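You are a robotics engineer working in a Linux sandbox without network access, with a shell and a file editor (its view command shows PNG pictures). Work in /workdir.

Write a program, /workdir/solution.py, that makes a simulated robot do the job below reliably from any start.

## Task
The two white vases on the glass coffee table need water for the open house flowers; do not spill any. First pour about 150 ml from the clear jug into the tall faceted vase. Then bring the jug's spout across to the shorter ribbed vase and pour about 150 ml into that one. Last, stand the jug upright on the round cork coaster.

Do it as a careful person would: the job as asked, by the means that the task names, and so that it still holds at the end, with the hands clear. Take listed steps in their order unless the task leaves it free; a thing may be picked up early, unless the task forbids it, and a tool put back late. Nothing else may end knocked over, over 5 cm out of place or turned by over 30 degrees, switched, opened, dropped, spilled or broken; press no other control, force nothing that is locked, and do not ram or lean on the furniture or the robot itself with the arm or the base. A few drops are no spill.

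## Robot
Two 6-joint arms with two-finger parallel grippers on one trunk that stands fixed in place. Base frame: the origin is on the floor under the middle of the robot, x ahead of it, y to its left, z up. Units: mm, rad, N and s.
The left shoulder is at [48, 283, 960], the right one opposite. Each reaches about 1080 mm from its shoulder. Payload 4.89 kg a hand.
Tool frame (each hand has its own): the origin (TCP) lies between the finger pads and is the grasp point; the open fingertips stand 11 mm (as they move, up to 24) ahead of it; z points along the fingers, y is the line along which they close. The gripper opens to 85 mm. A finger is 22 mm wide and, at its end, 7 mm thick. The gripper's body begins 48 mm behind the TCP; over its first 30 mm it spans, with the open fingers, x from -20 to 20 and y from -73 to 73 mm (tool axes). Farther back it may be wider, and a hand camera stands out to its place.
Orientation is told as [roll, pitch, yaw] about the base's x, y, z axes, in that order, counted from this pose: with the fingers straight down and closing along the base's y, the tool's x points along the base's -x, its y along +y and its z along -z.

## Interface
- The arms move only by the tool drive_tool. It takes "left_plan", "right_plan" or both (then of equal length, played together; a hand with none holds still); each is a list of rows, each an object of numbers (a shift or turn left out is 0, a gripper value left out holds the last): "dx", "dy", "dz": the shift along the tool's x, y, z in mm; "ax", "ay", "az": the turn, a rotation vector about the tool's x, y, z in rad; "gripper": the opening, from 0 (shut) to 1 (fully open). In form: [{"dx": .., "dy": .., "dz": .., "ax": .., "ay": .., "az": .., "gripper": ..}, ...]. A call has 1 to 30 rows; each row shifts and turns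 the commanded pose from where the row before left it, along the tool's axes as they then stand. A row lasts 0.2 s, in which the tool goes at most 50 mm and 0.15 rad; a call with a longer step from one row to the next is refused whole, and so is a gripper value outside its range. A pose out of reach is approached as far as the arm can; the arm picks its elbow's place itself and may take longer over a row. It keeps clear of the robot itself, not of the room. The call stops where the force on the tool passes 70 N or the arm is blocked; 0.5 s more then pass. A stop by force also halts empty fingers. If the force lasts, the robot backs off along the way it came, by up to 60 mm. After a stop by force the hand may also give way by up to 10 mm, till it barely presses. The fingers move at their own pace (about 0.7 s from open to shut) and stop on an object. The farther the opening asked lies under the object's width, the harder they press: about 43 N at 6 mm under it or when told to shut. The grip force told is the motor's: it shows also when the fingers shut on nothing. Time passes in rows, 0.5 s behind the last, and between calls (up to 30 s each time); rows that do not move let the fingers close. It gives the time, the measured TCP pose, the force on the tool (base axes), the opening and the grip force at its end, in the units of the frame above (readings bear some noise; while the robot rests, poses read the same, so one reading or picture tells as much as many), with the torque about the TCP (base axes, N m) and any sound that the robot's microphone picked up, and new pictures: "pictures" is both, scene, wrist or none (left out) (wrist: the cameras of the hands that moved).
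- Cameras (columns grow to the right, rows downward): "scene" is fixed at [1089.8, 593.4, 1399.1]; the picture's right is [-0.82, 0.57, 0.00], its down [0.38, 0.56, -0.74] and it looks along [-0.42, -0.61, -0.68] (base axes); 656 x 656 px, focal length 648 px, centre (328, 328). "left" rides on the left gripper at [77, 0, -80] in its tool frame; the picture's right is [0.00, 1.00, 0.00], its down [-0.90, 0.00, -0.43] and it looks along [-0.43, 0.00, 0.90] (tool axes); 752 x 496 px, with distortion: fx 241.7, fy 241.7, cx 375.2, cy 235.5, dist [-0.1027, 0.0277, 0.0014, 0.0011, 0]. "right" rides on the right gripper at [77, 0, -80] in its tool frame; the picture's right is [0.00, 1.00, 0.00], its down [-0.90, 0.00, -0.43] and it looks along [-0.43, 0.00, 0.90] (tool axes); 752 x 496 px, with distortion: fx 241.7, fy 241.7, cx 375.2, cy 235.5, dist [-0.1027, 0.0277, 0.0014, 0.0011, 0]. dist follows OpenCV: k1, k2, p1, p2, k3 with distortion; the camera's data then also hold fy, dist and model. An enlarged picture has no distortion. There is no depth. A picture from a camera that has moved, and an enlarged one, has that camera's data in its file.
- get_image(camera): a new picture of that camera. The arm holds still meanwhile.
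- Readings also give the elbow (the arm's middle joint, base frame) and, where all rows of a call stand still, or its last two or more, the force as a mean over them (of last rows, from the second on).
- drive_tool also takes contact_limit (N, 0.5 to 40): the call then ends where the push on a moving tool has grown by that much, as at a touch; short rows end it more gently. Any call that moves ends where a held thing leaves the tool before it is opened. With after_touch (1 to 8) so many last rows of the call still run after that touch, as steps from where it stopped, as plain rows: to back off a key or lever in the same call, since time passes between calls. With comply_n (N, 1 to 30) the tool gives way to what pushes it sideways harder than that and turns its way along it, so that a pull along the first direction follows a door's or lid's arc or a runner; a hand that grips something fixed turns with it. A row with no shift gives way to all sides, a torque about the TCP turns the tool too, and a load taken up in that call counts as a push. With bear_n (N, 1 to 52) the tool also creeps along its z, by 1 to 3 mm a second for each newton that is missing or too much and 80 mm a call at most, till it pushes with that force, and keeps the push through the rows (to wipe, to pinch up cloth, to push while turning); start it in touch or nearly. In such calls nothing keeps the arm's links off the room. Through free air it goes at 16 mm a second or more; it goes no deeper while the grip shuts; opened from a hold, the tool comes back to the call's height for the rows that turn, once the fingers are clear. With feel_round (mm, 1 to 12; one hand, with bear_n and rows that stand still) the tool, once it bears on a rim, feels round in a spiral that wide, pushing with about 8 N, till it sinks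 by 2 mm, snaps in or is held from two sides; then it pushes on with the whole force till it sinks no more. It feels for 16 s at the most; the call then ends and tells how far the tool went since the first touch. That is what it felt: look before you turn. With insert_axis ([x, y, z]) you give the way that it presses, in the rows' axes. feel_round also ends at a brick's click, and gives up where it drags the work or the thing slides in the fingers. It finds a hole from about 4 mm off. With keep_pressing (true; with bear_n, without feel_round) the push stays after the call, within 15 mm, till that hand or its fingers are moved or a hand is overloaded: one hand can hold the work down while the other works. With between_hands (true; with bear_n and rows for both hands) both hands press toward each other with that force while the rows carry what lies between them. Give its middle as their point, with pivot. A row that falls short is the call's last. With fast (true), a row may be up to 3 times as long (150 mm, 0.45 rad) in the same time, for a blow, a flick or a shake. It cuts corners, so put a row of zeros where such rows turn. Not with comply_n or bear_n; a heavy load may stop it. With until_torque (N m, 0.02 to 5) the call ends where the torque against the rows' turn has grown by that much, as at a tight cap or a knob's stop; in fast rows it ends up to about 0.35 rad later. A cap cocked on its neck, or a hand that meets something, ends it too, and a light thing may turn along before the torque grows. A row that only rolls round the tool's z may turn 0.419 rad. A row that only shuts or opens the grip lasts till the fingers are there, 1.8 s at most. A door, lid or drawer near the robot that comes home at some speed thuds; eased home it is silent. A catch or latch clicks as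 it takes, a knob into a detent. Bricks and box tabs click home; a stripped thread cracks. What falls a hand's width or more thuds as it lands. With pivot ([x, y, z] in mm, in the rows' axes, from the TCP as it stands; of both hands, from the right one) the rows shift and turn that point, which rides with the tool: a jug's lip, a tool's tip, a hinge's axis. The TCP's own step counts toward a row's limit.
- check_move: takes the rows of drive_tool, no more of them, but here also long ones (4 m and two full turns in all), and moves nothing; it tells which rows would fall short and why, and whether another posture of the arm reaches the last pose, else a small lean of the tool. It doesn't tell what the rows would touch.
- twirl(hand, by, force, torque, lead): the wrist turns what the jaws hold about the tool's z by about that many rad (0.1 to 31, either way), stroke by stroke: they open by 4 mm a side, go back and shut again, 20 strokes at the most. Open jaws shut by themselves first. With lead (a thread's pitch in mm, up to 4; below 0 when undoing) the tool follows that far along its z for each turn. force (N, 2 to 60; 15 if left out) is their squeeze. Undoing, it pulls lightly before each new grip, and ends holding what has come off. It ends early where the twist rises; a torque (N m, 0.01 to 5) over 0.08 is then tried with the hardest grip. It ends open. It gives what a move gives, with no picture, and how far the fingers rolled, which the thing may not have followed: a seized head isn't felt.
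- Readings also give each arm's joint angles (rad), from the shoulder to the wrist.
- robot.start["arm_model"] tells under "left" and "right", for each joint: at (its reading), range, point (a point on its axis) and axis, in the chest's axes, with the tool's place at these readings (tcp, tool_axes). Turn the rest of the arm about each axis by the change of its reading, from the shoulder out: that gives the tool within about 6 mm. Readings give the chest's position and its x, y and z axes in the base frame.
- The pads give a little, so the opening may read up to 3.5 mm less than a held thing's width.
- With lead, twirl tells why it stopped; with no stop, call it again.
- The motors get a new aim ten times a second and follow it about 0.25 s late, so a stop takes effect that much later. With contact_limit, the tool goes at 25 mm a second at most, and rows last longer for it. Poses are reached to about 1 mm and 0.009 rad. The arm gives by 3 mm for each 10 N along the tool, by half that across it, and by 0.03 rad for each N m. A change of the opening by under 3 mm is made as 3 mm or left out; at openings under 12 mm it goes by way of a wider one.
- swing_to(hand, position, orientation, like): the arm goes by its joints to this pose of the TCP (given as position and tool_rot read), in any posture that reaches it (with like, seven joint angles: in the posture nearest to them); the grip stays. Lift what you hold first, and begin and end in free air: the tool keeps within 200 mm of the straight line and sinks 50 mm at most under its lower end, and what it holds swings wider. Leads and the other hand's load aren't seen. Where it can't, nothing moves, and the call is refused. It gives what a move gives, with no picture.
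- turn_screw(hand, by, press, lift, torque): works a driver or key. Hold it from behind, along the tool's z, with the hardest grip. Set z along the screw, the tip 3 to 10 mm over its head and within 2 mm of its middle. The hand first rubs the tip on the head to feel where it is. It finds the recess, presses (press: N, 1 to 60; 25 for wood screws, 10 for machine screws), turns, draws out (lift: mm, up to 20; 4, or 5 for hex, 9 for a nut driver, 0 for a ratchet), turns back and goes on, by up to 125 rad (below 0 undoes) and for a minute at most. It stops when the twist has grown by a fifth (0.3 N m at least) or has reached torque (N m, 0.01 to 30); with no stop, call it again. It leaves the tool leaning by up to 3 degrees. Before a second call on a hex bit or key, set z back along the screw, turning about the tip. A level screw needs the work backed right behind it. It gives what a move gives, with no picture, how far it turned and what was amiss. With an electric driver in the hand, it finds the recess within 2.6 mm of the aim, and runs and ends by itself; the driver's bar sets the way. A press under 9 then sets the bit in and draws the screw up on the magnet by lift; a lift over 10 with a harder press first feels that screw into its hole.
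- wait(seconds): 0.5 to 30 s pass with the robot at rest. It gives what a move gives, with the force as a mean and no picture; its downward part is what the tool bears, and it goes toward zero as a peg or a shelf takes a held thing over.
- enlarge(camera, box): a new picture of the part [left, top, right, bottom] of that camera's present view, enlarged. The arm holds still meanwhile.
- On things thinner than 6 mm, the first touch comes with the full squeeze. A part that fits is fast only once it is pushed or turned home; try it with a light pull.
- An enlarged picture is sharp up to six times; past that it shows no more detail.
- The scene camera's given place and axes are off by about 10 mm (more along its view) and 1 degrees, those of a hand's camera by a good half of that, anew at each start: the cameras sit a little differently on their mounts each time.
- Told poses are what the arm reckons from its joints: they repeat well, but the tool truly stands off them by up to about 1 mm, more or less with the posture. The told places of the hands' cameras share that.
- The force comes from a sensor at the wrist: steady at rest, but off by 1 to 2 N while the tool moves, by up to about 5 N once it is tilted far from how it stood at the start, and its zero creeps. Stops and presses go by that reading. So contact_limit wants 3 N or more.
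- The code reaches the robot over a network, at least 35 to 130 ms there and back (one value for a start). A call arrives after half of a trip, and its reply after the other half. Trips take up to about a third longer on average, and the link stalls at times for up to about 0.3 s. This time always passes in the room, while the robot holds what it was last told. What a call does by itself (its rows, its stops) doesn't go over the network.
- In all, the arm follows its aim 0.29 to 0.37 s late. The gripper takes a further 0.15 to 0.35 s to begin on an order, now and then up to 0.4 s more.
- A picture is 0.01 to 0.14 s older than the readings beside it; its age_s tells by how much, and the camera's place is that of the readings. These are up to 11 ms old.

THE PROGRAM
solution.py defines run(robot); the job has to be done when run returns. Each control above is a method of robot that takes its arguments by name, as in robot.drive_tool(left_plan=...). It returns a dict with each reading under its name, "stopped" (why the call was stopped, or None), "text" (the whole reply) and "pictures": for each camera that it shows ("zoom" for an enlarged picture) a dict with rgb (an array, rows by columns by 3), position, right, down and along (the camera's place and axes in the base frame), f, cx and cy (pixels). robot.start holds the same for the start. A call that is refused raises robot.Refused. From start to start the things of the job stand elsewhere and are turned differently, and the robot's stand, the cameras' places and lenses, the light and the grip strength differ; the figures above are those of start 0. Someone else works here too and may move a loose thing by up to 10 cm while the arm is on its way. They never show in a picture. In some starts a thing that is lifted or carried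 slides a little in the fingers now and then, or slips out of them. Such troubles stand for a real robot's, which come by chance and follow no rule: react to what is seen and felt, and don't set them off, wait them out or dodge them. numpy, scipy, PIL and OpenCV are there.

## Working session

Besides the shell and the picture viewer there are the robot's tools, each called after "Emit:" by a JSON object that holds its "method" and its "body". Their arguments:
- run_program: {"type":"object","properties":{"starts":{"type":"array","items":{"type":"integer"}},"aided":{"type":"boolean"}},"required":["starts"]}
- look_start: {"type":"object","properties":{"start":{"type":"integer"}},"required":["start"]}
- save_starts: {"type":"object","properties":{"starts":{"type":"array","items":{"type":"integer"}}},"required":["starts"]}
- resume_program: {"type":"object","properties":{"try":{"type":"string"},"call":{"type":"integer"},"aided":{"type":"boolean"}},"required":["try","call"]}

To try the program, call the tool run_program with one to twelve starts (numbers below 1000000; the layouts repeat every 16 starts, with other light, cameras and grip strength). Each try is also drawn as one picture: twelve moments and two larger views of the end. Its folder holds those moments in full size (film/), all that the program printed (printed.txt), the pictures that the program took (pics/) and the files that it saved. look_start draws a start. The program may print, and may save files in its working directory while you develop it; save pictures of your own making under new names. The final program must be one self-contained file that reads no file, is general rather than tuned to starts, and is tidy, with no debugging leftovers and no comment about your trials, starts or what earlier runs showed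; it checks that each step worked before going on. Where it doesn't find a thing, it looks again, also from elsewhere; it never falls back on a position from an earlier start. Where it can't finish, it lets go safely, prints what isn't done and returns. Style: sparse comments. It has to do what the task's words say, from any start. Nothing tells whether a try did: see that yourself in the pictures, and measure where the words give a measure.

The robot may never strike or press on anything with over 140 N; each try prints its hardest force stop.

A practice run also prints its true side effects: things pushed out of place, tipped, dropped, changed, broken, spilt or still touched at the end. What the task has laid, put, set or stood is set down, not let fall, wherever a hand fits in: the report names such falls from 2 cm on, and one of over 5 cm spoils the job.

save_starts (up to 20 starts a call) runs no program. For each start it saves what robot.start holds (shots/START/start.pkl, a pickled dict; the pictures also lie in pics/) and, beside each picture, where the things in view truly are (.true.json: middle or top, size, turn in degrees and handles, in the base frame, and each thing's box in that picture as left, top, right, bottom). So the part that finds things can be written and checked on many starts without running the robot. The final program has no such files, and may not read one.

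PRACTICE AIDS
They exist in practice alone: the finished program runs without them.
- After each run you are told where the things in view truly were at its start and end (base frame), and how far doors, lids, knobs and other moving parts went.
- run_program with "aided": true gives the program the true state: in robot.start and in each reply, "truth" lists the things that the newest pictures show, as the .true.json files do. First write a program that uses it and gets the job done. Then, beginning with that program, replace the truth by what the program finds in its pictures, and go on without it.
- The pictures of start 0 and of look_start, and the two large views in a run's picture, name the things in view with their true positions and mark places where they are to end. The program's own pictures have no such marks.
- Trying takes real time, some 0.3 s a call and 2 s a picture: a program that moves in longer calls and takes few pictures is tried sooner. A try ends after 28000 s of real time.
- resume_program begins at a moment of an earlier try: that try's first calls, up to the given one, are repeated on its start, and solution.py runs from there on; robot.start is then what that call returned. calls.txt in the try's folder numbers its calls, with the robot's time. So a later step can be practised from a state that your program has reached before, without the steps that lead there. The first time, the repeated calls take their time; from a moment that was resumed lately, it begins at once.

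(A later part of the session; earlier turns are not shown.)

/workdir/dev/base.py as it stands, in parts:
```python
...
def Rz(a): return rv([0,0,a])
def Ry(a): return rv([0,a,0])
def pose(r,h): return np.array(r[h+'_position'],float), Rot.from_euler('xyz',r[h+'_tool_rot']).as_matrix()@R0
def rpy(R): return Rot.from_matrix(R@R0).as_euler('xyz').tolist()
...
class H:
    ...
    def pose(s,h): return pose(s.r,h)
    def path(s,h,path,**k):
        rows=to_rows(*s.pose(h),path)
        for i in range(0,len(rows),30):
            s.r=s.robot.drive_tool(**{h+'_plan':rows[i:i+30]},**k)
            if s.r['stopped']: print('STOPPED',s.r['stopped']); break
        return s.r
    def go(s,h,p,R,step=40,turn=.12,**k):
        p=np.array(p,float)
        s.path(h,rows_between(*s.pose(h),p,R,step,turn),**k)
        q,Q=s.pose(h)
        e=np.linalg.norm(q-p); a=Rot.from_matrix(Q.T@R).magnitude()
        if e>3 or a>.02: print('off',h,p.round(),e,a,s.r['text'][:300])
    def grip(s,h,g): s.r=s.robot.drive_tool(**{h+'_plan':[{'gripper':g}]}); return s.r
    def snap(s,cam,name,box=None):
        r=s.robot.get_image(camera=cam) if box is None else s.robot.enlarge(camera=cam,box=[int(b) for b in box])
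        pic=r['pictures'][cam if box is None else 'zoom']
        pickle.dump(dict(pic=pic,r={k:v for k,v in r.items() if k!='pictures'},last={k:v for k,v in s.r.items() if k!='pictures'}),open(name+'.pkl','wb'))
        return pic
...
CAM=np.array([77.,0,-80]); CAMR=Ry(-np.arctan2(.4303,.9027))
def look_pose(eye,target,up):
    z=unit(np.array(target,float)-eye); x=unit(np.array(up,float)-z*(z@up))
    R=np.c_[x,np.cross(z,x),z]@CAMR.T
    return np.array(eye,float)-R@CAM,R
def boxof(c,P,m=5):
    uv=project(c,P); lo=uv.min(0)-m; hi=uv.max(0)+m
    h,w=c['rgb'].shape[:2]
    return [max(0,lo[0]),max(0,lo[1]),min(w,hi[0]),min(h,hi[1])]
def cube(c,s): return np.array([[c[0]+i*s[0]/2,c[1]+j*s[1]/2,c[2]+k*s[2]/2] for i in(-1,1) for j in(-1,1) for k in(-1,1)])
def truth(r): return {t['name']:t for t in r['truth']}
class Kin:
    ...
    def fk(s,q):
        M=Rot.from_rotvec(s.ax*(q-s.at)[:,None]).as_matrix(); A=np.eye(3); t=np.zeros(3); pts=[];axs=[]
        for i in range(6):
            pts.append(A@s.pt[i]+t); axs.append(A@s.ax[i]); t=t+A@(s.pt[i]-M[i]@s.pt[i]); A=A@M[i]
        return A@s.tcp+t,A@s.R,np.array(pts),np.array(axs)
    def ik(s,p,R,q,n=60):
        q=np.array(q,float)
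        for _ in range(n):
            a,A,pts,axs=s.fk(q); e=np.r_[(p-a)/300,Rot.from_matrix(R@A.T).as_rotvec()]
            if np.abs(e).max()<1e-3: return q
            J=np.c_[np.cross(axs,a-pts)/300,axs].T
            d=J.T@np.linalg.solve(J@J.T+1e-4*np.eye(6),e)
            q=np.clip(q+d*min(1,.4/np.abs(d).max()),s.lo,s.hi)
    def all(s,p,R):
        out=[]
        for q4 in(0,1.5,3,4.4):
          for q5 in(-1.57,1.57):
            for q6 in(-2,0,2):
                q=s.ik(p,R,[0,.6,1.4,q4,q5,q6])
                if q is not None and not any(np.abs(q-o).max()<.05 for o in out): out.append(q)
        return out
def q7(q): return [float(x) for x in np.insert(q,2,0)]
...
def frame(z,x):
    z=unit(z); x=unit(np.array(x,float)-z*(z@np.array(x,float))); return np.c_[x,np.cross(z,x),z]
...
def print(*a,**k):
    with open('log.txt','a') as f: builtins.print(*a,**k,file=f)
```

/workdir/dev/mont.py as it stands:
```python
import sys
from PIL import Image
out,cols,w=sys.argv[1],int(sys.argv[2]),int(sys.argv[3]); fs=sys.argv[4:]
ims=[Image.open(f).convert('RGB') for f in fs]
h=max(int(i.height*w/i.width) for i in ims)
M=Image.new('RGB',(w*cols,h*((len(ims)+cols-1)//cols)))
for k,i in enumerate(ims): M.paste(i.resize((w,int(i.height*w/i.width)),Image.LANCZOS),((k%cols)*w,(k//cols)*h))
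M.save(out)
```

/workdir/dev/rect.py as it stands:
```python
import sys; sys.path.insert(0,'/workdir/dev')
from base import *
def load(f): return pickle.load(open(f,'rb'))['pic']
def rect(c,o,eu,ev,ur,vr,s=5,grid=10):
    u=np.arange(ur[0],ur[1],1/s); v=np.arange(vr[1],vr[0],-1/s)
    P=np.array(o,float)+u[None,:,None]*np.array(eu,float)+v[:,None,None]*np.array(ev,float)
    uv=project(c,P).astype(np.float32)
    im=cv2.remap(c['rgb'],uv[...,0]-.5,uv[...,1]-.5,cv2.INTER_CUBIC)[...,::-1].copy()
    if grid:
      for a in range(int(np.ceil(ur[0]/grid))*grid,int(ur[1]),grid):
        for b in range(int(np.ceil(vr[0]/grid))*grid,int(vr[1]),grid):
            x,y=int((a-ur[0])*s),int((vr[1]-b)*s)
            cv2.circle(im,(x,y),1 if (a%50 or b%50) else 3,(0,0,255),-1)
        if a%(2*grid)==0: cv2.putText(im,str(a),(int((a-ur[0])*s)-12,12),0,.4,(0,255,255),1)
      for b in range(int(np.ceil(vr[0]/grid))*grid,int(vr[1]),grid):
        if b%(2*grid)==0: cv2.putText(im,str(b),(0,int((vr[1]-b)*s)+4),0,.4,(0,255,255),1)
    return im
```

View /workdir/pics/m.png

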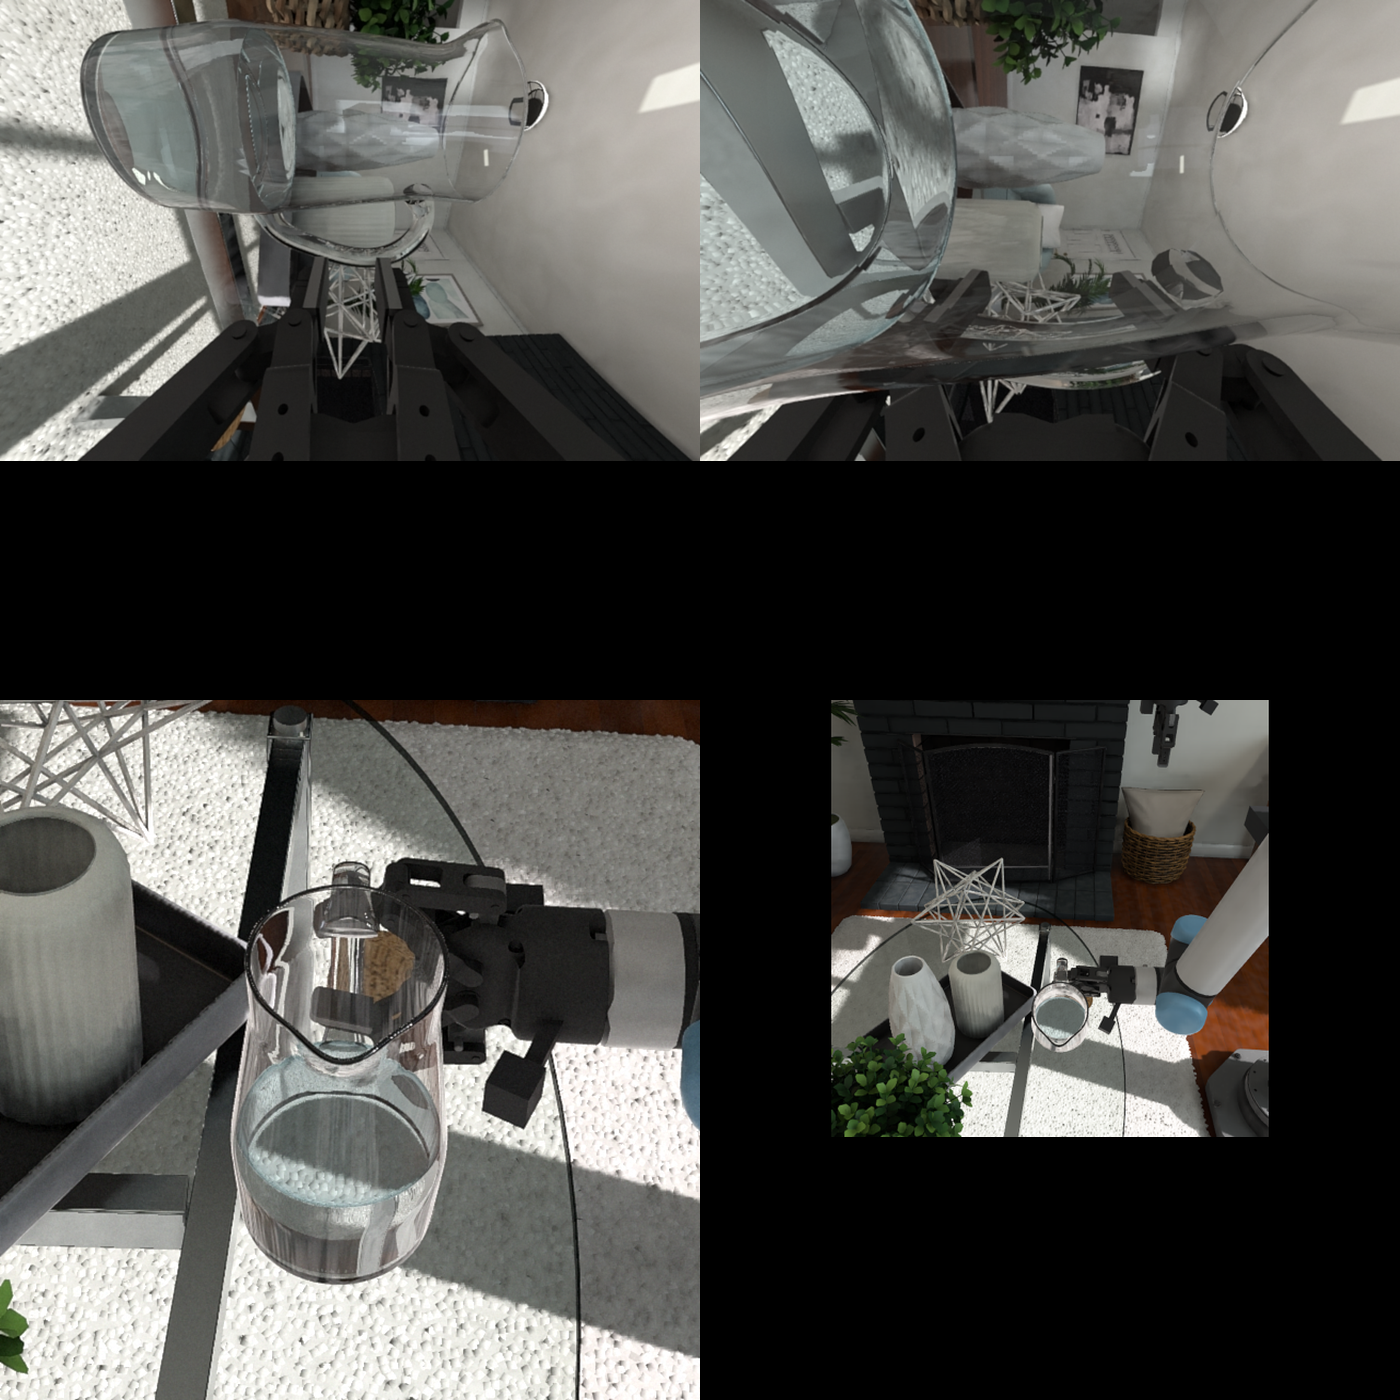

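```bash
cd /workdir && cat > dev/e4.py <<'E'
def run(robot):
    h=H(robot); T=truth(robot.start); j=T['water jug']
    yaw=np.radians(j['yaw'])+np.pi; RJ=Rz(yaw); O=np.array(j['centre'])+RJ@[24.5,0,-105]
    hand='left'; RG=frame([0,-1,0],[1,0,0]); G=np.array([-71,-8,128.]); LIP=np.array([62,0,208.])
    R=RJ@RG; p=O+RJ@G; k=Kin(robot.start,hand)
    pre=p-R[:,2]*90; up=pre+[0,0,220]
    qs=k.all(pre,R); q=max(qs,key=lambda q:k.fk(q)[2][3,2]); q=k.ik(up,R,q)
    h.r=robot.swing_to(hand=hand,position=up.tolist(),orientation=rpy(R),like=q7(q)); h.grip(hand,.3)
    L=[]
    def rep(n,sec=2,tr=False):
        r=h.r=robot.wait(seconds=sec)
        t=tr and truth(robot.get_image(camera='scene')).get('water jug')
        print(n,r['time_s'],*[r[hand+'_'+a] for a in('mean force','wrist_torque','opening')],r['right_mean force'],t and (t['centre'],t['yaw'],t['tilt']) or '',[l for l in r['text'].split('\n') if 'sound' in l or 'hear' in l] or '')
        L.append((n,{k:v for k,v in r.items() if k!='pictures'},t))
    h.go(hand,pre,R); h.go(hand,p,R,step=15); rep('at',5)
    h.grip(hand,1); rep('shut')
    h.go(hand,p+[0,0,80],R,step=8); h.go(hand,p+[0,0,160],R,step=20)
    for i in range(8): rep('lifted',5,i==0)
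    h.snap(hand,'in0')
    V=np.array(T['tall faceted vase']['centre']); V[2]=741
    hd=np.radians(45); d=Rz(hd)[:,0]
    def at(th,back=8,hi=15):
        Q=Rz(hd)@Ry(np.radians(th)); lip=V-d*back+[0,0,hi]
        return lip+Q@(G-LIP),Q@RG
    h.go(hand,*at(0,120,150),step=20,turn=.06)
    pe,Re=look_pose(V+[-130,-300,150],V+[-40,-40,20],np.array([0,0,1.]))
    kr=Kin(robot.start,'right'); qr=kr.all(pe,Re); print(qr)
    h.r=robot.swing_to(hand='right',position=pe.tolist(),orientation=rpy(Re))
    h.go(hand,*at(30,60,110),step=20,turn=.05); h.go(hand,*at(55,10,45),step=15,turn=.04)
    for i in range(3): rep('55',5,i==0)
    for th in list(range(60,72,3))+list(range(71,82)):
        h.go(hand,*at(th,8,max(15,15+(68-th)*2)),step=5,turn=.01); s=[l for l in h.r['text'].split('\n') if 'sound' in l or 'hear' in l]
        if s: print(s)
        pic=h.snap('right',f'p{th}',boxof(robot.get_image(camera='right')['pictures']['right'] if th==60 else pic0,cube(V+[-30,-30,20],(150,150,150))))
        if th==60: pic0=robot.get_image(camera='right')['pictures']['right']
        rep(f'th{th}',4,True)
    h.snap(hand,'in81')
    for i in range(3): rep('81',5)
    h.go(hand,*at(55,10,45),step=15,turn=.04)
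    for i in range(3): rep('55',5)
    h.go(hand,*at(30,60,110),step=20,turn=.05); h.go(hand,*at(0,120,150),step=20,turn=.06)
    h.go(hand,p+[0,0,160],R,step=20,turn=.06)
    for i in range(3): rep('lifted',5,i==0)
    h.snap(hand,'in1')
    h.go(hand,p,R,step=5); rep('down')
    h.grip(hand,.3); h.go(hand,pre,R); rep('off',5,True); h.snap(hand,'pre1'); print(h.r['text'])
    pickle.dump(L,open('L.pkl','wb'))
E
cat dev/base.py dev/e4.py > solution.py
```

```text
(no output)
```

Emit:
{"method": "run_program", "body": {"starts": [8], "aided": true}}

```text
start 8: the program ran to its end; ended at 279 s after 113 calls; force stops 0; side effects: none; picture: runs/005_start8/film.png
truly, at the start (base frame, mm): water jug middle [715.0, 206.0, 565.0], turned -90.0 degrees; tall faceted vase middle [1002.0, 187.0, 603.0], turned -90.0 degrees; ribbed vase middle [907.0, 76.0, 561.0], turned -90.0 degrees; coaster top [680.0, -20.0, 466.0], turned 180.0 degrees
truly, at the end (base frame, mm): water jug middle [716.0, 208.0, 565.0], turned -89.0 degrees; tall faceted vase middle [1002.0, 187.0, 603.0], turned -90.0 degrees; ribbed vase middle [907.0, 76.0, 561.0], turned -90.0 degrees; coaster top [680.0, -20.0, 466.0], turned 180.0 degrees; coaster middle [680.0, -20.0, 463.0], turned 180.0 degrees; wire star middle [975.0, -195.0, 600.0], turned -90.0 degrees; glass coffee table middle [947.0, 165.0, 236.0], turned -90.0 degrees; grey tray middle [970.0, 100.0, 482.0], turned -123.0 degrees
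truly, parts that move: boxwood sprigs turns from -10 (shut) to 10 (open) degrees: 0 at the start, 0 to 0.3 on the way, 0.3 at the end
```

```bash
cd /workdir && grep -vE "^(left|right|chest)" runs/005_*/log.txt | cut -c1-150
```

```text
at 15.9 [1.77, -3.14, -0.8] [0.18, -0.01, 0.5] 25.2 [0.13, 0.0, 0.18]  
shut 24.4 [3.03, -0.15, -4.74] [0.76, 0.19, 0.24] 77.0 [0.11, 0.0, 0.22]  
off left [723. 160. 668.] 1.746424919657298 0.03618972266541612 time_s: 27.3
lifted 34.6 [1.09, -2.85, -15.17] [-0.7, -0.16, 0.41] 77.0 [0.11, 0.01, 0.22] ([714.0, 202.0, 726.0], -91.0, 2) 
lifted 40.2 [1.1, -2.85, -15.17] [-0.69, -0.11, 0.41] 77.0 [0.11, 0.01, 0.23]  
lifted 45.8 [1.13, -2.86, -15.16] [-0.69, -0.12, 0.41] 77.0 [0.1, -0.01, 0.23]  
lifted 51.3 [1.12, -2.87, -15.16] [-0.69, -0.14, 0.42] 77.0 [0.11, 0.01, 0.21]  
lifted 56.9 [1.14, -2.89, -15.19] [-0.69, -0.17, 0.43] 77.8 [0.14, 0.02, 0.2]  
lifted 62.4 [1.16, -2.9, -15.21] [-0.69, -0.18, 0.42] 77.8 [0.16, 0.05, 0.22]  
lifted 68.0 [1.16, -2.91, -15.22] [-0.69, -0.16, 0.42] 77.8 [0.16, 0.08, 0.21]  
lifted 73.5 [1.14, -2.94, -15.2] [-0.69, -0.16, 0.42] 77.8 [0.17, 0.09, 0.23]  
off left [829.   2. 811.] 5.12381140624478 0.022038548413935675 time_s: 77.2
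[array([ 0.03,  1.28,  0.73,  0.45, -0.36,  0.01])]
55 92.2 [0.73, -2.73, -14.87] [0.12, -0.16, 0.21] 77.8 [4.24, 1.29, 1.29] ([899.0, 87.0, 801.0], -136.0, 56) 
55 97.8 [0.74, -2.76, -14.87] [0.11, -0.14, 0.22] 77.8 [4.23, 1.27, 1.3]  
55 103.3 [0.72, -2.74, -14.89] [0.08, -0.17, 0.2] 78.1 [4.22, 1.29, 1.3]  
th60 110.9 [0.52, -2.6, -14.72] [0.18, -0.18, 0.25] 78.1 [4.21, 1.3, 1.3] ([901.0, 89.0, 798.0], -136.0, 61) 
th63 117.5 [0.86, -2.43, -15.0] [0.2, -0.25, 0.21] 78.1 [4.22, 1.29, 1.32] ([903.0, 90.0, 799.0], -136.0, 64) 
th66 124.2 [1.32, -2.23, -15.03] [0.22, -0.26, 0.13] 78.1 [4.22, 1.3, 1.28] ([904.0, 91.0, 799.0], -136.0, 67) 
th69 130.8 [0.51, -2.82, -14.4] [0.25, -0.26, 0.26] 78.1 [4.22, 1.28, 1.29] ([905.0, 93.0, 803.0], -136.0, 70) 
th71 137.0 [0.75, -2.92, -13.38] [0.34, -0.25, 0.23] 78.1 [4.2, 1.27, 1.27] ([907.0, 94.0, 807.0], -136.0, 72) 
th72 143.1 [0.69, -2.8, -12.41] [0.37, -0.19, 0.24] 78.1 [4.23, 1.28, 1.28] ([907.0, 94.0, 809.0], -137.0, 74) 
th73 149.0 [0.67, -2.91, -12.8] [0.29, -0.31, 0.24] 78.1 [4.25, 1.28, 1.29] ([908.0, 96.0, 811.0], -135.0, 74) 
th74 154.8 [0.53, -2.9, -12.36] [0.32, -0.27, 0.26] 78.5 [4.27, 1.25, 1.28] ([908.0, 96.0, 813.0], -136.0, 75) 
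th75 160.7 [1.01, -3.03, -12.52] [0.31, -0.29, 0.27] 78.5 [4.28, 1.25, 1.33] ([910.0, 97.0, 815.0], -136.0, 76) 
th76 166.8 [0.62, -2.89, -11.94] [0.31, -0.29, 0.26] 78.5 [4.25, 1.24, 1.34] ([909.0, 98.0, 818.0], -136.0, 78) 
th77 172.8 [0.4, -2.86, -11.84] [0.3, -0.32, 0.27] 78.5 [4.23, 1.25, 1.35] ([911.0, 98.0, 819.0], -138.0, 78) 
th78 178.7 [0.44, -2.84, -11.33] [0.36, -0.25, 0.25] 78.5 [4.24, 1.23, 1.37] ([912.0, 99.0, 822.0], -136.0, 79) 
th79 185.0 [0.72, -2.49, -11.04] [0.34, -0.26, 0.19] 78.5 [4.23, 1.23, 1.38] ([912.0, 99.0, 824.0], -135.0, 81) 
th80 190.8 [0.76, -2.42, -10.58] [0.37, -0.23, 0.17] 78.5 [4.26, 1.26, 1.38] ([913.0, 101.0, 825.0], -137.0, 81) 
th81 196.9 [0.74, -2.77, -10.55] [0.35, -0.27, 0.24] 78.8 [4.28, 1.29, 1.38] ([914.0, 101.0, 829.0], -137.0, 83) 
81 202.6 [0.74, -2.78, -10.41] [0.33, -0.29, 0.22] 78.8 [4.27, 1.32, 1.38]  
81 208.1 [0.74, -2.76, -10.32] [0.35, -0.27, 0.23] 78.8 [4.25, 1.32, 1.41]  
81 213.7 [0.76, -2.73, -10.25] [0.35, -0.26, 0.24] 78.8 [4.21, 1.31, 1.39]  
55 222.4 [0.78, -2.48, -9.99] [0.15, -0.02, 0.18] 78.8 [4.2, 1.34, 1.4]  
55 228.0 [0.74, -2.51, -9.95] [0.14, -0.03, 0.2] 78.8 [4.21, 1.34, 1.41]  
55 233.5 [0.78, -2.5, -9.93] [0.15, -0.02, 0.17] 79.2 [4.23, 1.35, 1.39]  
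lifted 247.9 [1.62, -3.08, -10.68] [-0.41, -0.04, 0.47] 79.2 [4.24, 1.35, 1.42] ([715.0, 206.0, 727.0], -91.0, 2) 
lifted 253.6 [1.64, -3.1, -10.68] [-0.42, -0.06, 0.46] 79.6 [4.24, 1.38, 1.38]  
lifted 259.1 [1.67, -3.12, -10.69] [-0.41, -0.03, 0.45] 79.6 [4.23, 1.39, 1.39]  
off left [723. 160. 588.] 3.2078029864690802 0.007043773452670168 time_s: 267.3
down 269.8 [2.56, -5.13, -4.88] [-0.05, 0.08, 0.46] 79.6 [4.22, 1.38, 1.36]  
off 278.9 [1.83, -2.52, 0.03] [0.19, 0.12, 0.38] 25.2 [4.24, 1.4, 1.37] ([716.0, 208.0, 565.0], -89.0, 0) 
time_s: 278.9
```

```bash
cd /workdir && python3 - <<'E'
import sys; sys.path.insert(0,'dev')
from rect import *
d='runs/005_start8/'
for n in('p66','p71','p74','p80','in0','in81','in1','pre1'): cv2.imwrite(f'pics/t_{n}.png',load(d+n+'.pkl')['rgb'][...,::-1])
L=pickle.load(open(d+'L.pkl','rb')); print(L[-6][1].keys()); print(pickle.load(open(d+'p74.pkl','rb'))['r']['truth'])
E
cd pics; python3 ../dev/mont.py m.png 3 600 t_p66.png t_p71.png t_p80.png t_in0.png t_in81.png t_in1.png
```

```text
(no output)
```

View /workdir/pics/m.png

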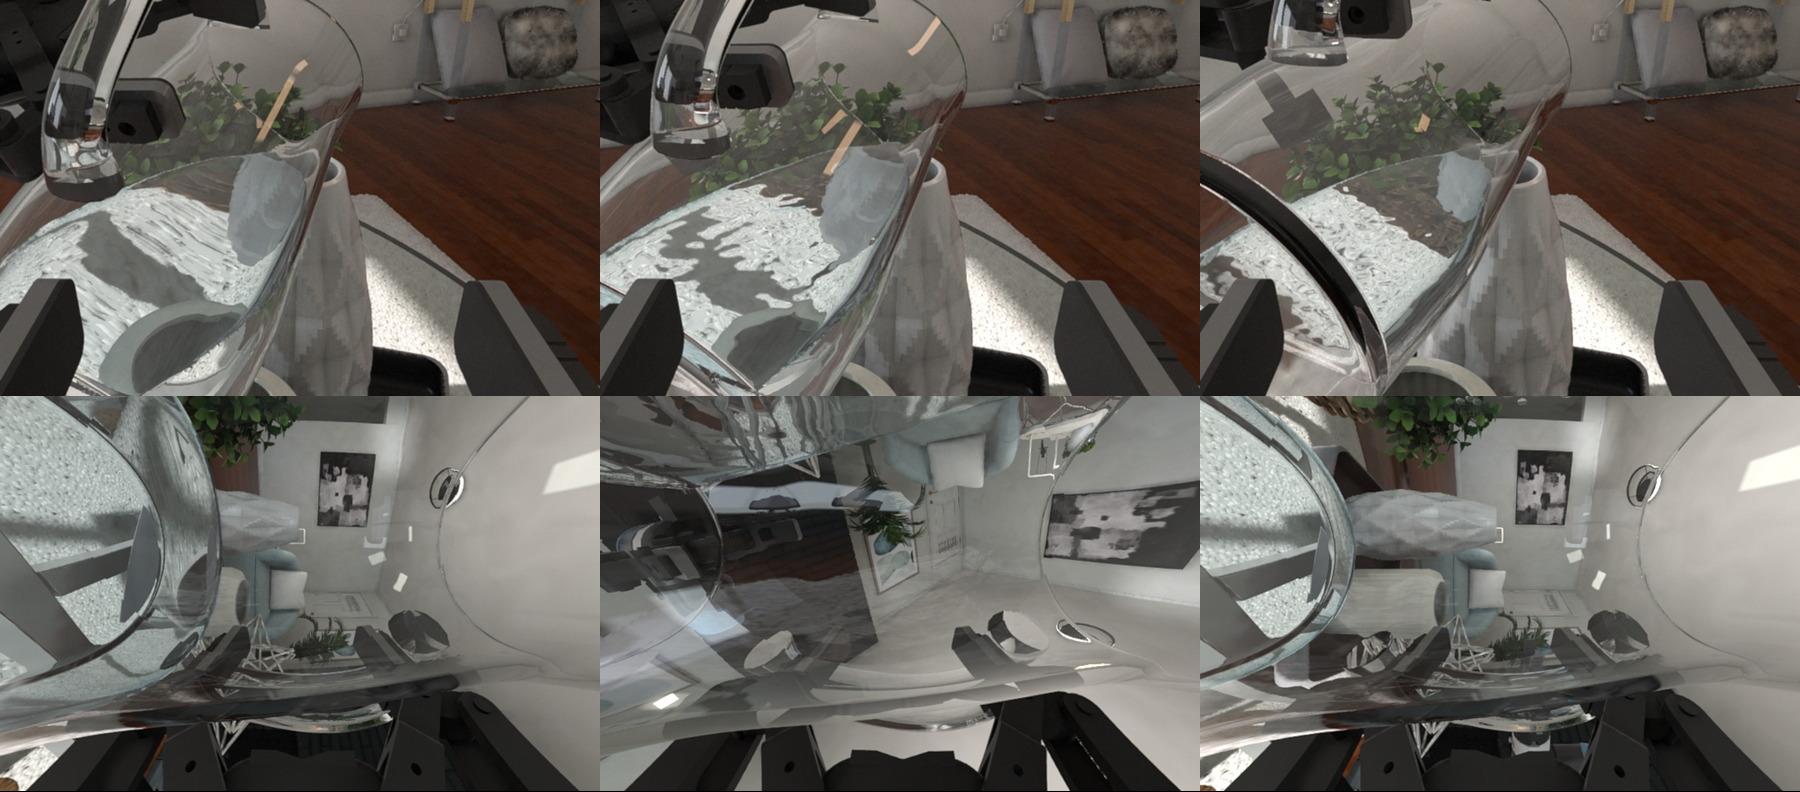

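```bash
cd /workdir && sed -n 1,16p runs/005_start8/calls.txt | tr '\n' ';'; python3 - <<'E'
import sys; sys.path.insert(0,'dev')
from rect import *
from builtins import print
d='runs/005_start8/'
L=pickle.load(open(d+'L.pkl','rb')); print(L[-6][1].keys()); print(pickle.load(open(d+'p74.pkl','rb'))['r']['truth'][0])
for n,r,t in L[10:30]:
    p,R=pose(r,'left'); print(n,p,np.degrees(np.arctan2(-R[2,0],abs(R[2,1]))).round(2),np.degrees(np.arcsin(R[2,2])).round(2),r['left_joint angles'])
E
cat > dev/e5.py <<'E'
def run(robot):
    h=H(robot); hand='left'; p,R=h.pose(hand); out=[]
    def rep(n,sec=1):
        r=h.r=robot.wait(seconds=sec); P,Q=h.pose(hand)
        print(n,r['time_s'],np.array(r['left_mean force']),np.array(r['left_wrist_torque']),r['left_opening'],P-p,np.degrees(Rot.from_matrix(R.T@Q).as_rotvec()))
    rep('s')
    def d(rows): h.r=robot.drive_tool(left_plan=rows)
    for i in range(8): d([{'az':.05}]*3+[{'az':-.05}]*3); rep('roll')
    for i in range(8): d([{'dy':-5}]*3+[{'dy':5}]*3); rep('updown')
    for i in range(4): d([{'dy':5}]*3+[{'dy':-5}]*3); rep('downup')
    for i in range(6): d([{'dy':-1}]+[{'dy':1}]); rep('tiny')
    for i in range(3): d([{}]*5); rep('still')
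    for i in range(12): d([{'az':.002}]); rep('creep')
E
cat dev/base.py dev/e5.py > solution.py
```

```text
1 4.9 s swing_to;2 6.5 s drive_tool;3 8.4 s drive_tool;4 10.4 s drive_tool;5 15.9 s wait;6 21.7 s drive_tool;7 24.4 s wait;8 27.3 s drive_tool;9 29.1 s drive_tool;10 34.6 s wait;11 34.6 s get_image;12 40.2 s wait;13 45.8 s wait;14 51.3 s wait;15 56.9 s wait;16 62.4 s wait;dict_keys(['stopped', 'text', 'time_s', 'left_position', 'left_tool_rot', 'left_force', 'left_mean force', 'left_wrist_torque', 'left_opening', 'left_gripper_force', 'left_joint angles', 'left_elbow', 'right_position', 'right_tool_rot', 'right_force', 'right_mean force', 'right_wrist_torque', 'right_opening', 'right_gripper_force', 'right_joint angles', 'right_elbow', 'chest position', 'chest axes', 'truth'])
{'name': 'water jug', 'centre': [908.0, 96.0, 813.0], 'size': [175.0, 119.0, 210.0], 'yaw': -136.0, 'tilt': 75, 'foot_top_z': [701.0, 925.0], 'handles': [[913.0, 101.0, 898.0]]}
55 [900.6  74.4 849.6] 54.32 -0.16 [0.059, 1.021, 0.0, 1.182, 0.628, -0.846, 2.515]
55 [900.6  74.4 849.6] 54.32 -0.16 [0.059, 1.021, 0.0, 1.182, 0.628, -0.846, 2.515]
55 [900.6  74.4 849.6] 54.32 -0.16 [0.059, 1.021, 0.0, 1.182, 0.628, -0.845, 2.515]
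th60 [905.5  79.7 847.1] 59.93 -0.11 [0.051, 1.033, 0.0, 1.164, 0.625, -0.834, 2.615]
th63 [909.3  82.1 848.1] 62.8 0.06 [0.047, 1.037, 0.0, 1.154, 0.621, -0.829, 2.667]
th66 [911.7  85.8 848.7] 65.78 0.24 [0.044, 1.038, 0.0, 1.15, 0.625, -0.833, 2.723]
th69 [915.9  88.8 851.9] 68.87 -0.14 [0.038, 1.04, 0.0, 1.133, 0.599, -0.827, 2.77]
th71 [918.   91.9 855.6] 70.87 0.0 [0.031, 1.042, 0.0, 1.122, 0.593, -0.812, 2.808]
th72 [918.7  92.6 857.9] 72.31 0.21 [0.033, 1.037, 0.0, 1.126, 0.599, -0.82, 2.836]
th73 [920.8  94.7 859.7] 73.0 -0.18 [0.03, 1.038, 0.0, 1.114, 0.578, -0.819, 2.841]
th74 [921.2  94.9 861.7] 73.91 0.08 [0.03, 1.037, 0.0, 1.115, 0.583, -0.817, 2.861]
th75 [923.5  96.9 864. ] 74.83 -0.13 [0.026, 1.037, 0.0, 1.105, 0.567, -0.815, 2.875]
th76 [924.1  98.4 865.9] 76.2 -0.09 [0.023, 1.037, 0.0, 1.1, 0.564, -0.805, 2.899]
th77 [925.9  99.5 866.9] 77.12 0.18 [0.021, 1.038, 0.0, 1.096, 0.567, -0.803, 2.92]
th78 [927.2 100.6 870. ] 77.58 0.06 [0.023, 1.033, 0.0, 1.094, 0.56, -0.812, 2.927]
th79 [928.6 101.5 871.7] 79.41 -0.17 [0.021, 1.033, 0.0, 1.087, 0.546, -0.81, 2.953]
th80 [929.5 103.8 872.2] 79.47 0.03 [0.016, 1.037, 0.0, 1.08, 0.548, -0.796, 2.96]
th81 [931.5 104.9 875.8] 81.19 0.05 [0.016, 1.033, 0.0, 1.077, 0.541, -0.805, 2.99]
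81 [931.5 104.9 875.8] 81.19 0.05 [0.016, 1.033, 0.0, 1.077, 0.541, -0.805, 2.99]
81 [931.5 104.9 875.8] 81.19 0.05 [0.016, 1.033, 0.0, 1.077, 0.541, -0.805, 2.99]
```

Emit:
{"method": "resume_program", "body": {"try": "005_start8", "call": 11}}

```text
start 8: the program ran to its end; ended at 163 s after 83 calls; force stops 0; side effects: jug is still touched; picture: runs/006_start8/film.png
truly, at the start (base frame, mm): water jug middle [715.0, 206.0, 565.0], turned -90.0 degrees; tall faceted vase middle [1002.0, 187.0, 603.0], turned -90.0 degrees; ribbed vase middle [907.0, 76.0, 561.0], turned -90.0 degrees; coaster top [680.0, -20.0, 466.0], turned 180.0 degrees
truly, at the end (base frame, mm): water jug middle [714.0, 202.0, 727.0], turned -90.0 degrees; tall faceted vase middle [1002.0, 187.0, 603.0], turned -90.0 degrees; ribbed vase middle [907.0, 76.0, 561.0], turned -90.0 degrees; coaster top [680.0, -20.0, 466.0], turned 180.0 degrees; coaster middle [680.0, -20.0, 463.0], turned 180.0 degrees; grey tray middle [970.0, 100.0, 482.0], turned -123.0 degrees; glass coffee table middle [947.0, 165.0, 236.0], turned -90.0 degrees; boxwood sprigs middle [993.0, 446.0, 648.0], turned to 0.1 degrees (shut -10.0, open 10.0)
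truly, parts that move: boxwood sprigs turns from -10 (shut) to 10 (open) degrees: 0 at the start, 0 to 0.1 on the way, 0.1 at the end
```

```bash
cd /workdir && cat runs/006_*/log.txt | cut -c1-150
```

```text
s 36.2 [  1.11  -2.84 -15.16] [-0.68 -0.12  0.41] 77.0 [0. 0. 0.] [0. 0. 0.]
roll 39.7 [  2.23  -2.65 -15.41] [-0.68 -0.14  0.39] 77.0 [-0.3  0.3  0.5] [-0.29 -0.    0.23]
roll 43.2 [  1.79  -2.44 -14.64] [-0.71 -0.03  0.39] 77.8 [-0.4 -0.1  0.4] [-0.17 -0.06  0.11]
roll 46.8 [  2.28  -3.22 -15.16] [-0.72 -0.09  0.48] 77.8 [-0.7  0.3  0.5] [0.11 0.   0.11]
roll 50.2 [  2.08  -2.51 -14.47] [-0.7  -0.02  0.36] 77.8 [-0.8 -0.3  0.1] [-0.17  0.    0.  ]
roll 53.7 [  2.07  -2.51 -14.85] [-0.7  -0.09  0.41] 77.8 [-0.3  0.1  0.4] [-0.17  0.    0.  ]
roll 57.2 [  2.4   -3.18 -15.02] [-0.71 -0.11  0.48] 77.8 [-0.7  0.   0. ] [-0.11  0.   -0.  ]
roll 60.7 [  1.46  -3.03 -14.92] [-0.69 -0.06  0.46] 77.8 [-0.2  0.4  0.6] [-0.17  0.    0.  ]
roll 64.2 [  2.06  -2.45 -15.03] [-0.7  -0.13  0.34] 77.8 [-0.1 -0.3  0.5] [0.11 0.   0.  ]
updown 67.8 [  2.12  -3.   -14.93] [-0.68 -0.09  0.45] 77.8 [-0.5  0.1  0.1] [0.11 0.   0.  ]
updown 71.2 [  2.16  -3.26 -15.54] [-0.67 -0.18  0.47] 77.8 [-0.1  0.4  0.4] [0.11 0.   0.  ]
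updown 74.7 [  2.23  -3.01 -14.81] [-0.7  -0.07  0.37] 77.8 [-0.5 -0.3  0.3] [0.11 0.   0.  ]
updown 78.2 [  2.06  -2.51 -14.48] [-0.7   0.    0.33] 77.8 [0.  0.1 0.1] [0.11 0.   0.  ]
updown 81.8 [  1.97  -3.17 -15.19] [-0.7  -0.09  0.5 ] 78.1 [-0.5  0.5  0.1] [0.11 0.   0.  ]
updown 85.2 [  1.86  -2.92 -15.34] [-0.69 -0.11  0.43] 78.1 [-0.6  0.   0.1] [0.11 0.   0.  ]
updown 88.8 [  2.3   -2.56 -15.19] [-0.71 -0.12  0.38] 78.1 [-0.1  0.4  0.1] [0.11 0.   0.  ]
updown 92.3 [  2.11  -3.16 -14.8 ] [-0.72 -0.06  0.46] 78.1 [-0.3  0.6  0.1] [0.11 0.   0.  ]
downup 95.8 [  2.47  -2.79 -15.35] [-0.71 -0.17  0.4 ] 78.1 [-0.3  0.   0. ] [0.11 0.   0.  ]
downup 99.3 [  2.21  -3.01 -15.06] [-0.7  -0.12  0.46] 78.1 [-0.3  0.2  0. ] [0.11 0.   0.  ]
downup 102.8 [  2.27  -2.8  -14.6 ] [-0.7  -0.06  0.45] 78.1 [-0.7  0.3  0.5] [0.11 0.   0.  ]
downup 106.3 [  1.69  -2.86 -14.67] [-0.7  -0.04  0.45] 78.1 [ 0.  -0.1  0.7] [0.11 0.   0.  ]
tiny 109.0 [  2.1   -2.84 -14.64] [-0.71 -0.01  0.43] 78.1 [0.1 0.1 0. ] [0.11 0.   0.  ]
tiny 111.8 [  1.86  -2.98 -14.78] [-0.71 -0.06  0.44] 78.1 [-0.2  0.2  0.2] [0.11 0.   0.  ]
tiny 114.6 [  1.68  -2.91 -14.55] [-0.71  0.01  0.45] 78.1 [0.  0.3 0.2] [0.11 0.   0.  ]
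tiny 117.3 [  2.15  -2.9  -14.95] [-0.7  -0.11  0.4 ] 78.1 [-0.8  0.1  0. ] [0.11 0.   0.  ]
tiny 120.0 [  1.83  -2.99 -15.34] [-0.69 -0.11  0.42] 78.1 [-0.6  0.2  0. ] [0.11 0.   0.  ]
tiny 122.7 [  1.41  -2.94 -15.1 ] [-0.69 -0.1   0.4 ] 78.1 [-0.4  0.3  0.1] [0.11 0.   0.  ]
still 126.0 [  1.42  -2.93 -15.1 ] [-0.7  -0.13  0.39] 78.5 [-0.4  0.3  0.1] [0.11 0.   0.  ]
still 129.3 [  1.39  -2.93 -15.07] [-0.7  -0.09  0.4 ] 78.5 [-0.4  0.3  0.1] [0.11 0.   0.  ]
still 132.6 [  1.37  -2.96 -15.07] [-0.69 -0.08  0.42] 78.5 [-0.4  0.3  0.1] [0.11 0.   0.  ]
creep 135.1 [  1.37  -2.94 -15.08] [-0.69 -0.08  0.39] 78.5 [-0.4  0.3  0.1] [0.11 0.   0.  ]
creep 137.6 [  1.4   -2.92 -15.07] [-0.69 -0.11  0.4 ] 78.5 [-0.4  0.3  0.1] [0.11 0.   0.  ]
creep 140.1 [  1.48  -3.06 -14.44] [-0.7  -0.01  0.43] 78.5 [-0.3  0.3  0.8] [ 0.   -0.    0.52]
creep 142.6 [  1.45  -3.09 -14.47] [-0.69  0.01  0.45] 78.5 [-0.3  0.3  0.8] [ 0.   -0.    0.52]
creep 145.2 [  1.45  -3.1  -14.45] [-0.7  -0.03  0.48] 78.5 [-0.3  0.3  0.8] [ 0.   -0.    0.52]
creep 147.7 [  1.45  -3.08 -14.46] [-0.7  -0.02  0.44] 78.5 [-0.3  0.3  0.8] [ 0.   -0.    0.52]
creep 150.1 [  2.3   -2.98 -14.54] [-0.72 -0.03  0.43] 78.5 [-0.3  0.6  0.3] [ 0.   -0.    0.92]
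creep 152.7 [  2.28  -2.96 -14.57] [-0.72 -0.02  0.42] 78.5 [-0.3  0.6  0.2] [ 0.   -0.    0.92]
creep 155.2 [  2.27  -2.95 -14.52] [-0.73 -0.02  0.43] 78.5 [-0.3  0.6  0.2] [ 0.   -0.    0.92]
creep 157.7 [  2.25  -2.93 -14.53] [-0.72 -0.01  0.45] 78.5 [-0.3  0.6  0.2] [ 0.   -0.    0.92]
creep 160.2 [  2.02  -3.11 -14.88] [-0.74 -0.08  0.45] 78.5 [-0.1 -0.4  0.6] [ 0.   -0.    1.43]
creep 162.7 [  2.03  -3.1  -14.9 ] [-0.74 -0.08  0.48] 78.5 [-0.1 -0.4  0.6] [ 0.   -0.    1.43]
```

```bash
cd /workdir && sed -n 22,36p runs/005_start8/calls.txt | tr '\n' ';'; python3 -c "
import pickle; print(pickle.load(open('runs/005_start8/p74.pkl','rb'))['r'].keys())"
cat > dev/e6.py <<'E'
def run(robot):
    h=H(robot); hand='left'; L=[]
    RG=frame([0,-1,0],[1,0,0]); G=np.array([-71,-8,128.]); LIP=np.array([62,0,208.]); V=np.array([1002,187,741.])
    hd=np.radians(45); d=Rz(hd)[:,0]
    def at(th,back=8,hi=15):
        Q=Rz(hd)@Ry(np.radians(th)); lip=V-d*back+[0,0,hi]
        return lip+Q@(G-LIP),Q@RG
    def log(n):
        r=h.r; P,R=h.pose(hand); th=np.degrees(np.arctan2(-R[2,0],abs(R[2,1])))
        L.append((n,{k:v for k,v in r.items() if k!='pictures'}))
        print(n,r['time_s'],round(th,2),r['left_force'][2],r.get('left_mean force'),r['left_wrist_torque'],r['left_opening'])
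    def poll(n):
        for i in range(n): h.r=robot.wait(seconds=.5); log('  w')
    def go(th,**k): h.go(hand,*at(th,8,max(18,18+(66-th)*2)),step=10,turn=.05); log(f'go{th}')
    go(63); poll(4); go(66); poll(4); go(68); poll(6); go(70); poll(14); go(72); poll(14); go(75); poll(14); go(70); poll(4); go(75); poll(6); go(77); poll(10); go(70); poll(3)
    pickle.dump(L,open('L.pkl','wb'))
E
cat dev/base.py dev/e6.py > solution.py
```

```text
22 83.5 s drive_tool;23 86.6 s drive_tool;24 92.2 s wait;25 92.2 s get_image;26 97.8 s wait;27 103.3 s wait;28 106.1 s drive_tool;29 106.2 s get_image;30 106.2 s enlarge;31 106.3 s get_image;32 110.9 s wait;33 110.9 s get_image;34 112.9 s drive_tool;35 112.9 s enlarge;36 117.5 s wait;dict_keys(['stopped', 'text', '2.71 times; it has an f, cx and cy of its own', 'truth'])
```

Emit:
{"method": "resume_program", "body": {"try": "005_start8", "call": 27}}

```text
start 8: the program ran to its end; ended at 198 s after 89 calls; force stops 0; side effects: jug tipped; jug is still touched; picture: runs/007_start8/film.png
truly, at the start (base frame, mm): water jug middle [715.0, 206.0, 565.0], turned -90.0 degrees; tall faceted vase middle [1002.0, 187.0, 603.0], turned -90.0 degrees; ribbed vase middle [907.0, 76.0, 561.0], turned -90.0 degrees; coaster top [680.0, -20.0, 466.0], turned 180.0 degrees
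truly, at the end (base frame, mm): water jug middle [906.0, 93.0, 807.0], turned -136.0 degrees; tall faceted vase middle [1002.0, 187.0, 603.0], turned -90.0 degrees; ribbed vase middle [907.0, 76.0, 561.0], turned -90.0 degrees; coaster top [680.0, -20.0, 466.0], turned 180.0 degrees; wire star middle [975.0, -195.0, 600.0], turned -90.0 degrees; grey tray middle [970.0, 100.0, 482.0], turned -123.0 degrees; coaster middle [680.0, -20.0, 463.0], turned 180.0 degrees; boxwood sprigs middle [992.0, 446.0, 648.0], turned to 0.2 degrees (shut -10.0, open 10.0)
truly, parts that move: boxwood sprigs turns from -10 (shut) to 10 (open) degrees: 0.1 at the start, 0.1 to 0.2 on the way, 0.2 at the end
```

```bash
cd /workdir && cat runs/007_*/log.txt | awk '{print $1,$2,$3,$4,$7,$8,$9,$10}' | paste - - | column -t | cut -c1-170
```

```text
bash: column: command not found
```

```bash
cd /workdir && python3 - <<'E'
import pickle,sys; sys.path.insert(0,'dev')
from base import *
from builtins import print
for n,r in pickle.load(open('runs/007_start8/L.pkl','rb')):
    P,R=pose(r,'left'); th=np.degrees(np.arctan2(-R[2,0],abs(R[2,1])))
    if n.startswith('go'): print('\n',n,r['time_s'],round(th,2),r['left_force'][2],end=' | '); t0=r['time_s']; th0=th
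    else: print(f"{r['time_s']-t0:.1f}:{-r['left_mean force'][2]:.2f}"+(f"({th:.2f})" if abs(th-th0)>.03 else ''),end=' '); th0=th
E
```

```text
 go63 104.7 62.91 -14.6 | 1.1:14.55 2.1:14.56 3.2:14.60 4.3:14.58 
 go66 110.1 65.72 -15.0 | 1.1:15.18 2.1:15.18 3.2:15.14 4.2:15.16 
 go68 115.3 68.01 -14.7 | 1.0:14.71 2.1:14.62 3.2:14.54 4.2:14.45 5.3:14.37 6.3:14.31 
 go70 122.6 70.02 -14.8 | 1.0:14.48 2.1:14.36 3.3:14.23 4.4:14.16 5.4:14.11 6.5:14.03 7.5:14.01 8.6:13.96 9.6:13.94 10.7:13.91 11.7:13.90 12.8:13.91 13.8:13.91 14.9:13.87 
 go72 138.4 71.91 -12.7 | 1.1:12.87 2.2:12.80 3.2:12.71 4.3:12.69 5.3:12.63 6.4:12.58 7.4:12.59 8.5:12.55 9.5:12.52 10.6:12.53 11.7:12.51 12.7:12.50 13.8:12.53 14.8:12.51 
 go75 154.4 75.06 -12.6 | 1.0:12.47(75.00) 2.1:12.32(75.06) 3.2:12.18 4.2:12.12 5.3:12.04 6.3:12.02 7.4:11.97 8.5:11.96 9.5:11.95 10.6:11.95 11.7:11.95 12.7:11.95 13.8:11.93 14.8:11.92 
 go70 170.4 69.79 -11.9 | 1.0:11.69(69.90) 2.1:11.64 3.2:11.67 4.3:11.67 
 go75 175.8 75.0 -12.4 | 1.1:11.95(74.94) 2.2:11.96 3.2:11.95 4.3:11.96 5.3:11.95 6.4:11.96 
 go77 183.2 76.89 -11.7 | 1.0:11.63(76.83) 2.1:11.50 3.1:11.45 4.2:11.41 5.3:11.37 6.3:11.33(76.89) 7.4:11.32 8.4:11.30 9.5:11.30 10.7:11.26 
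 go70 195.2 70.42 -11.4 | 1.1:11.13 2.2:11.14 3.2:11.10 
```

```bash
cd /workdir
cat > dev/e7.py <<'E'
def view(eye,target,up):
    p,R=look_pose(eye,target,np.array(up,float)); R=R@Ry(-np.radians(14))
    return np.array(eye,float)-R@CAM,R
def run(robot):
    h=H(robot); T=truth(robot.start); j=T['water jug']; D={'truth':T,'views':[]}
    O=np.array(j['centre'])+Rz(np.radians(j['yaw'])+np.pi)@[24.5,0,103]
    marks={'jug':O,'tall':np.r_[T['tall faceted vase']['centre'][:2],741],'rib':np.r_[T['ribbed vase']['centre'][:2],657],'coaster':np.array(T['coaster']['top'])}
    def shots(hand,name):
        pic=robot.get_image(camera=hand)['pictures'][hand]; V={'name':name,'hand':hand,'wide':pic,'pose':h.pose(hand),'r':{k:v for k,v in h.r.items() if k!='pictures'}}
        for k,m in marks.items():
            b=boxof(pic,cube(m,(150,150,0)),0)
            if b[2]-b[0]>10 and b[3]-b[1]>10:
                r=robot.enlarge(camera=hand,box=[int(x) for x in b]); V[k]=r['pictures']['zoom']; V[k+'_truth']=r.get('truth')
        D['views'].append(V)
    h.go('right',*view([690,-130,1190],[800,130,620],[-1,-.3,0]))
    h.go('left',*view([700,260,1150],[810,160,620],[-1,0,0]))
    shots('right','R1'); shots('left','L1')
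    h.go('left',*view([O[0]-20,O[1]+50,1020],[O[0],O[1]-40,668],[0,1,0])); shots('left','L2')
    h.go('left',*view([O[0]-20,O[1],1100],[O[0]+40,O[1],668],[-1,0,0]))
    h.go('left',*view([O[0]-20,O[1]-60,1020],[O[0],O[1]-60,668],[0,-1,0])); shots('left','L3')
    pickle.dump(D,open('D.pkl','wb'))
E
cat dev/base.py dev/e7.py > solution.py
```

```text
(no output)
```

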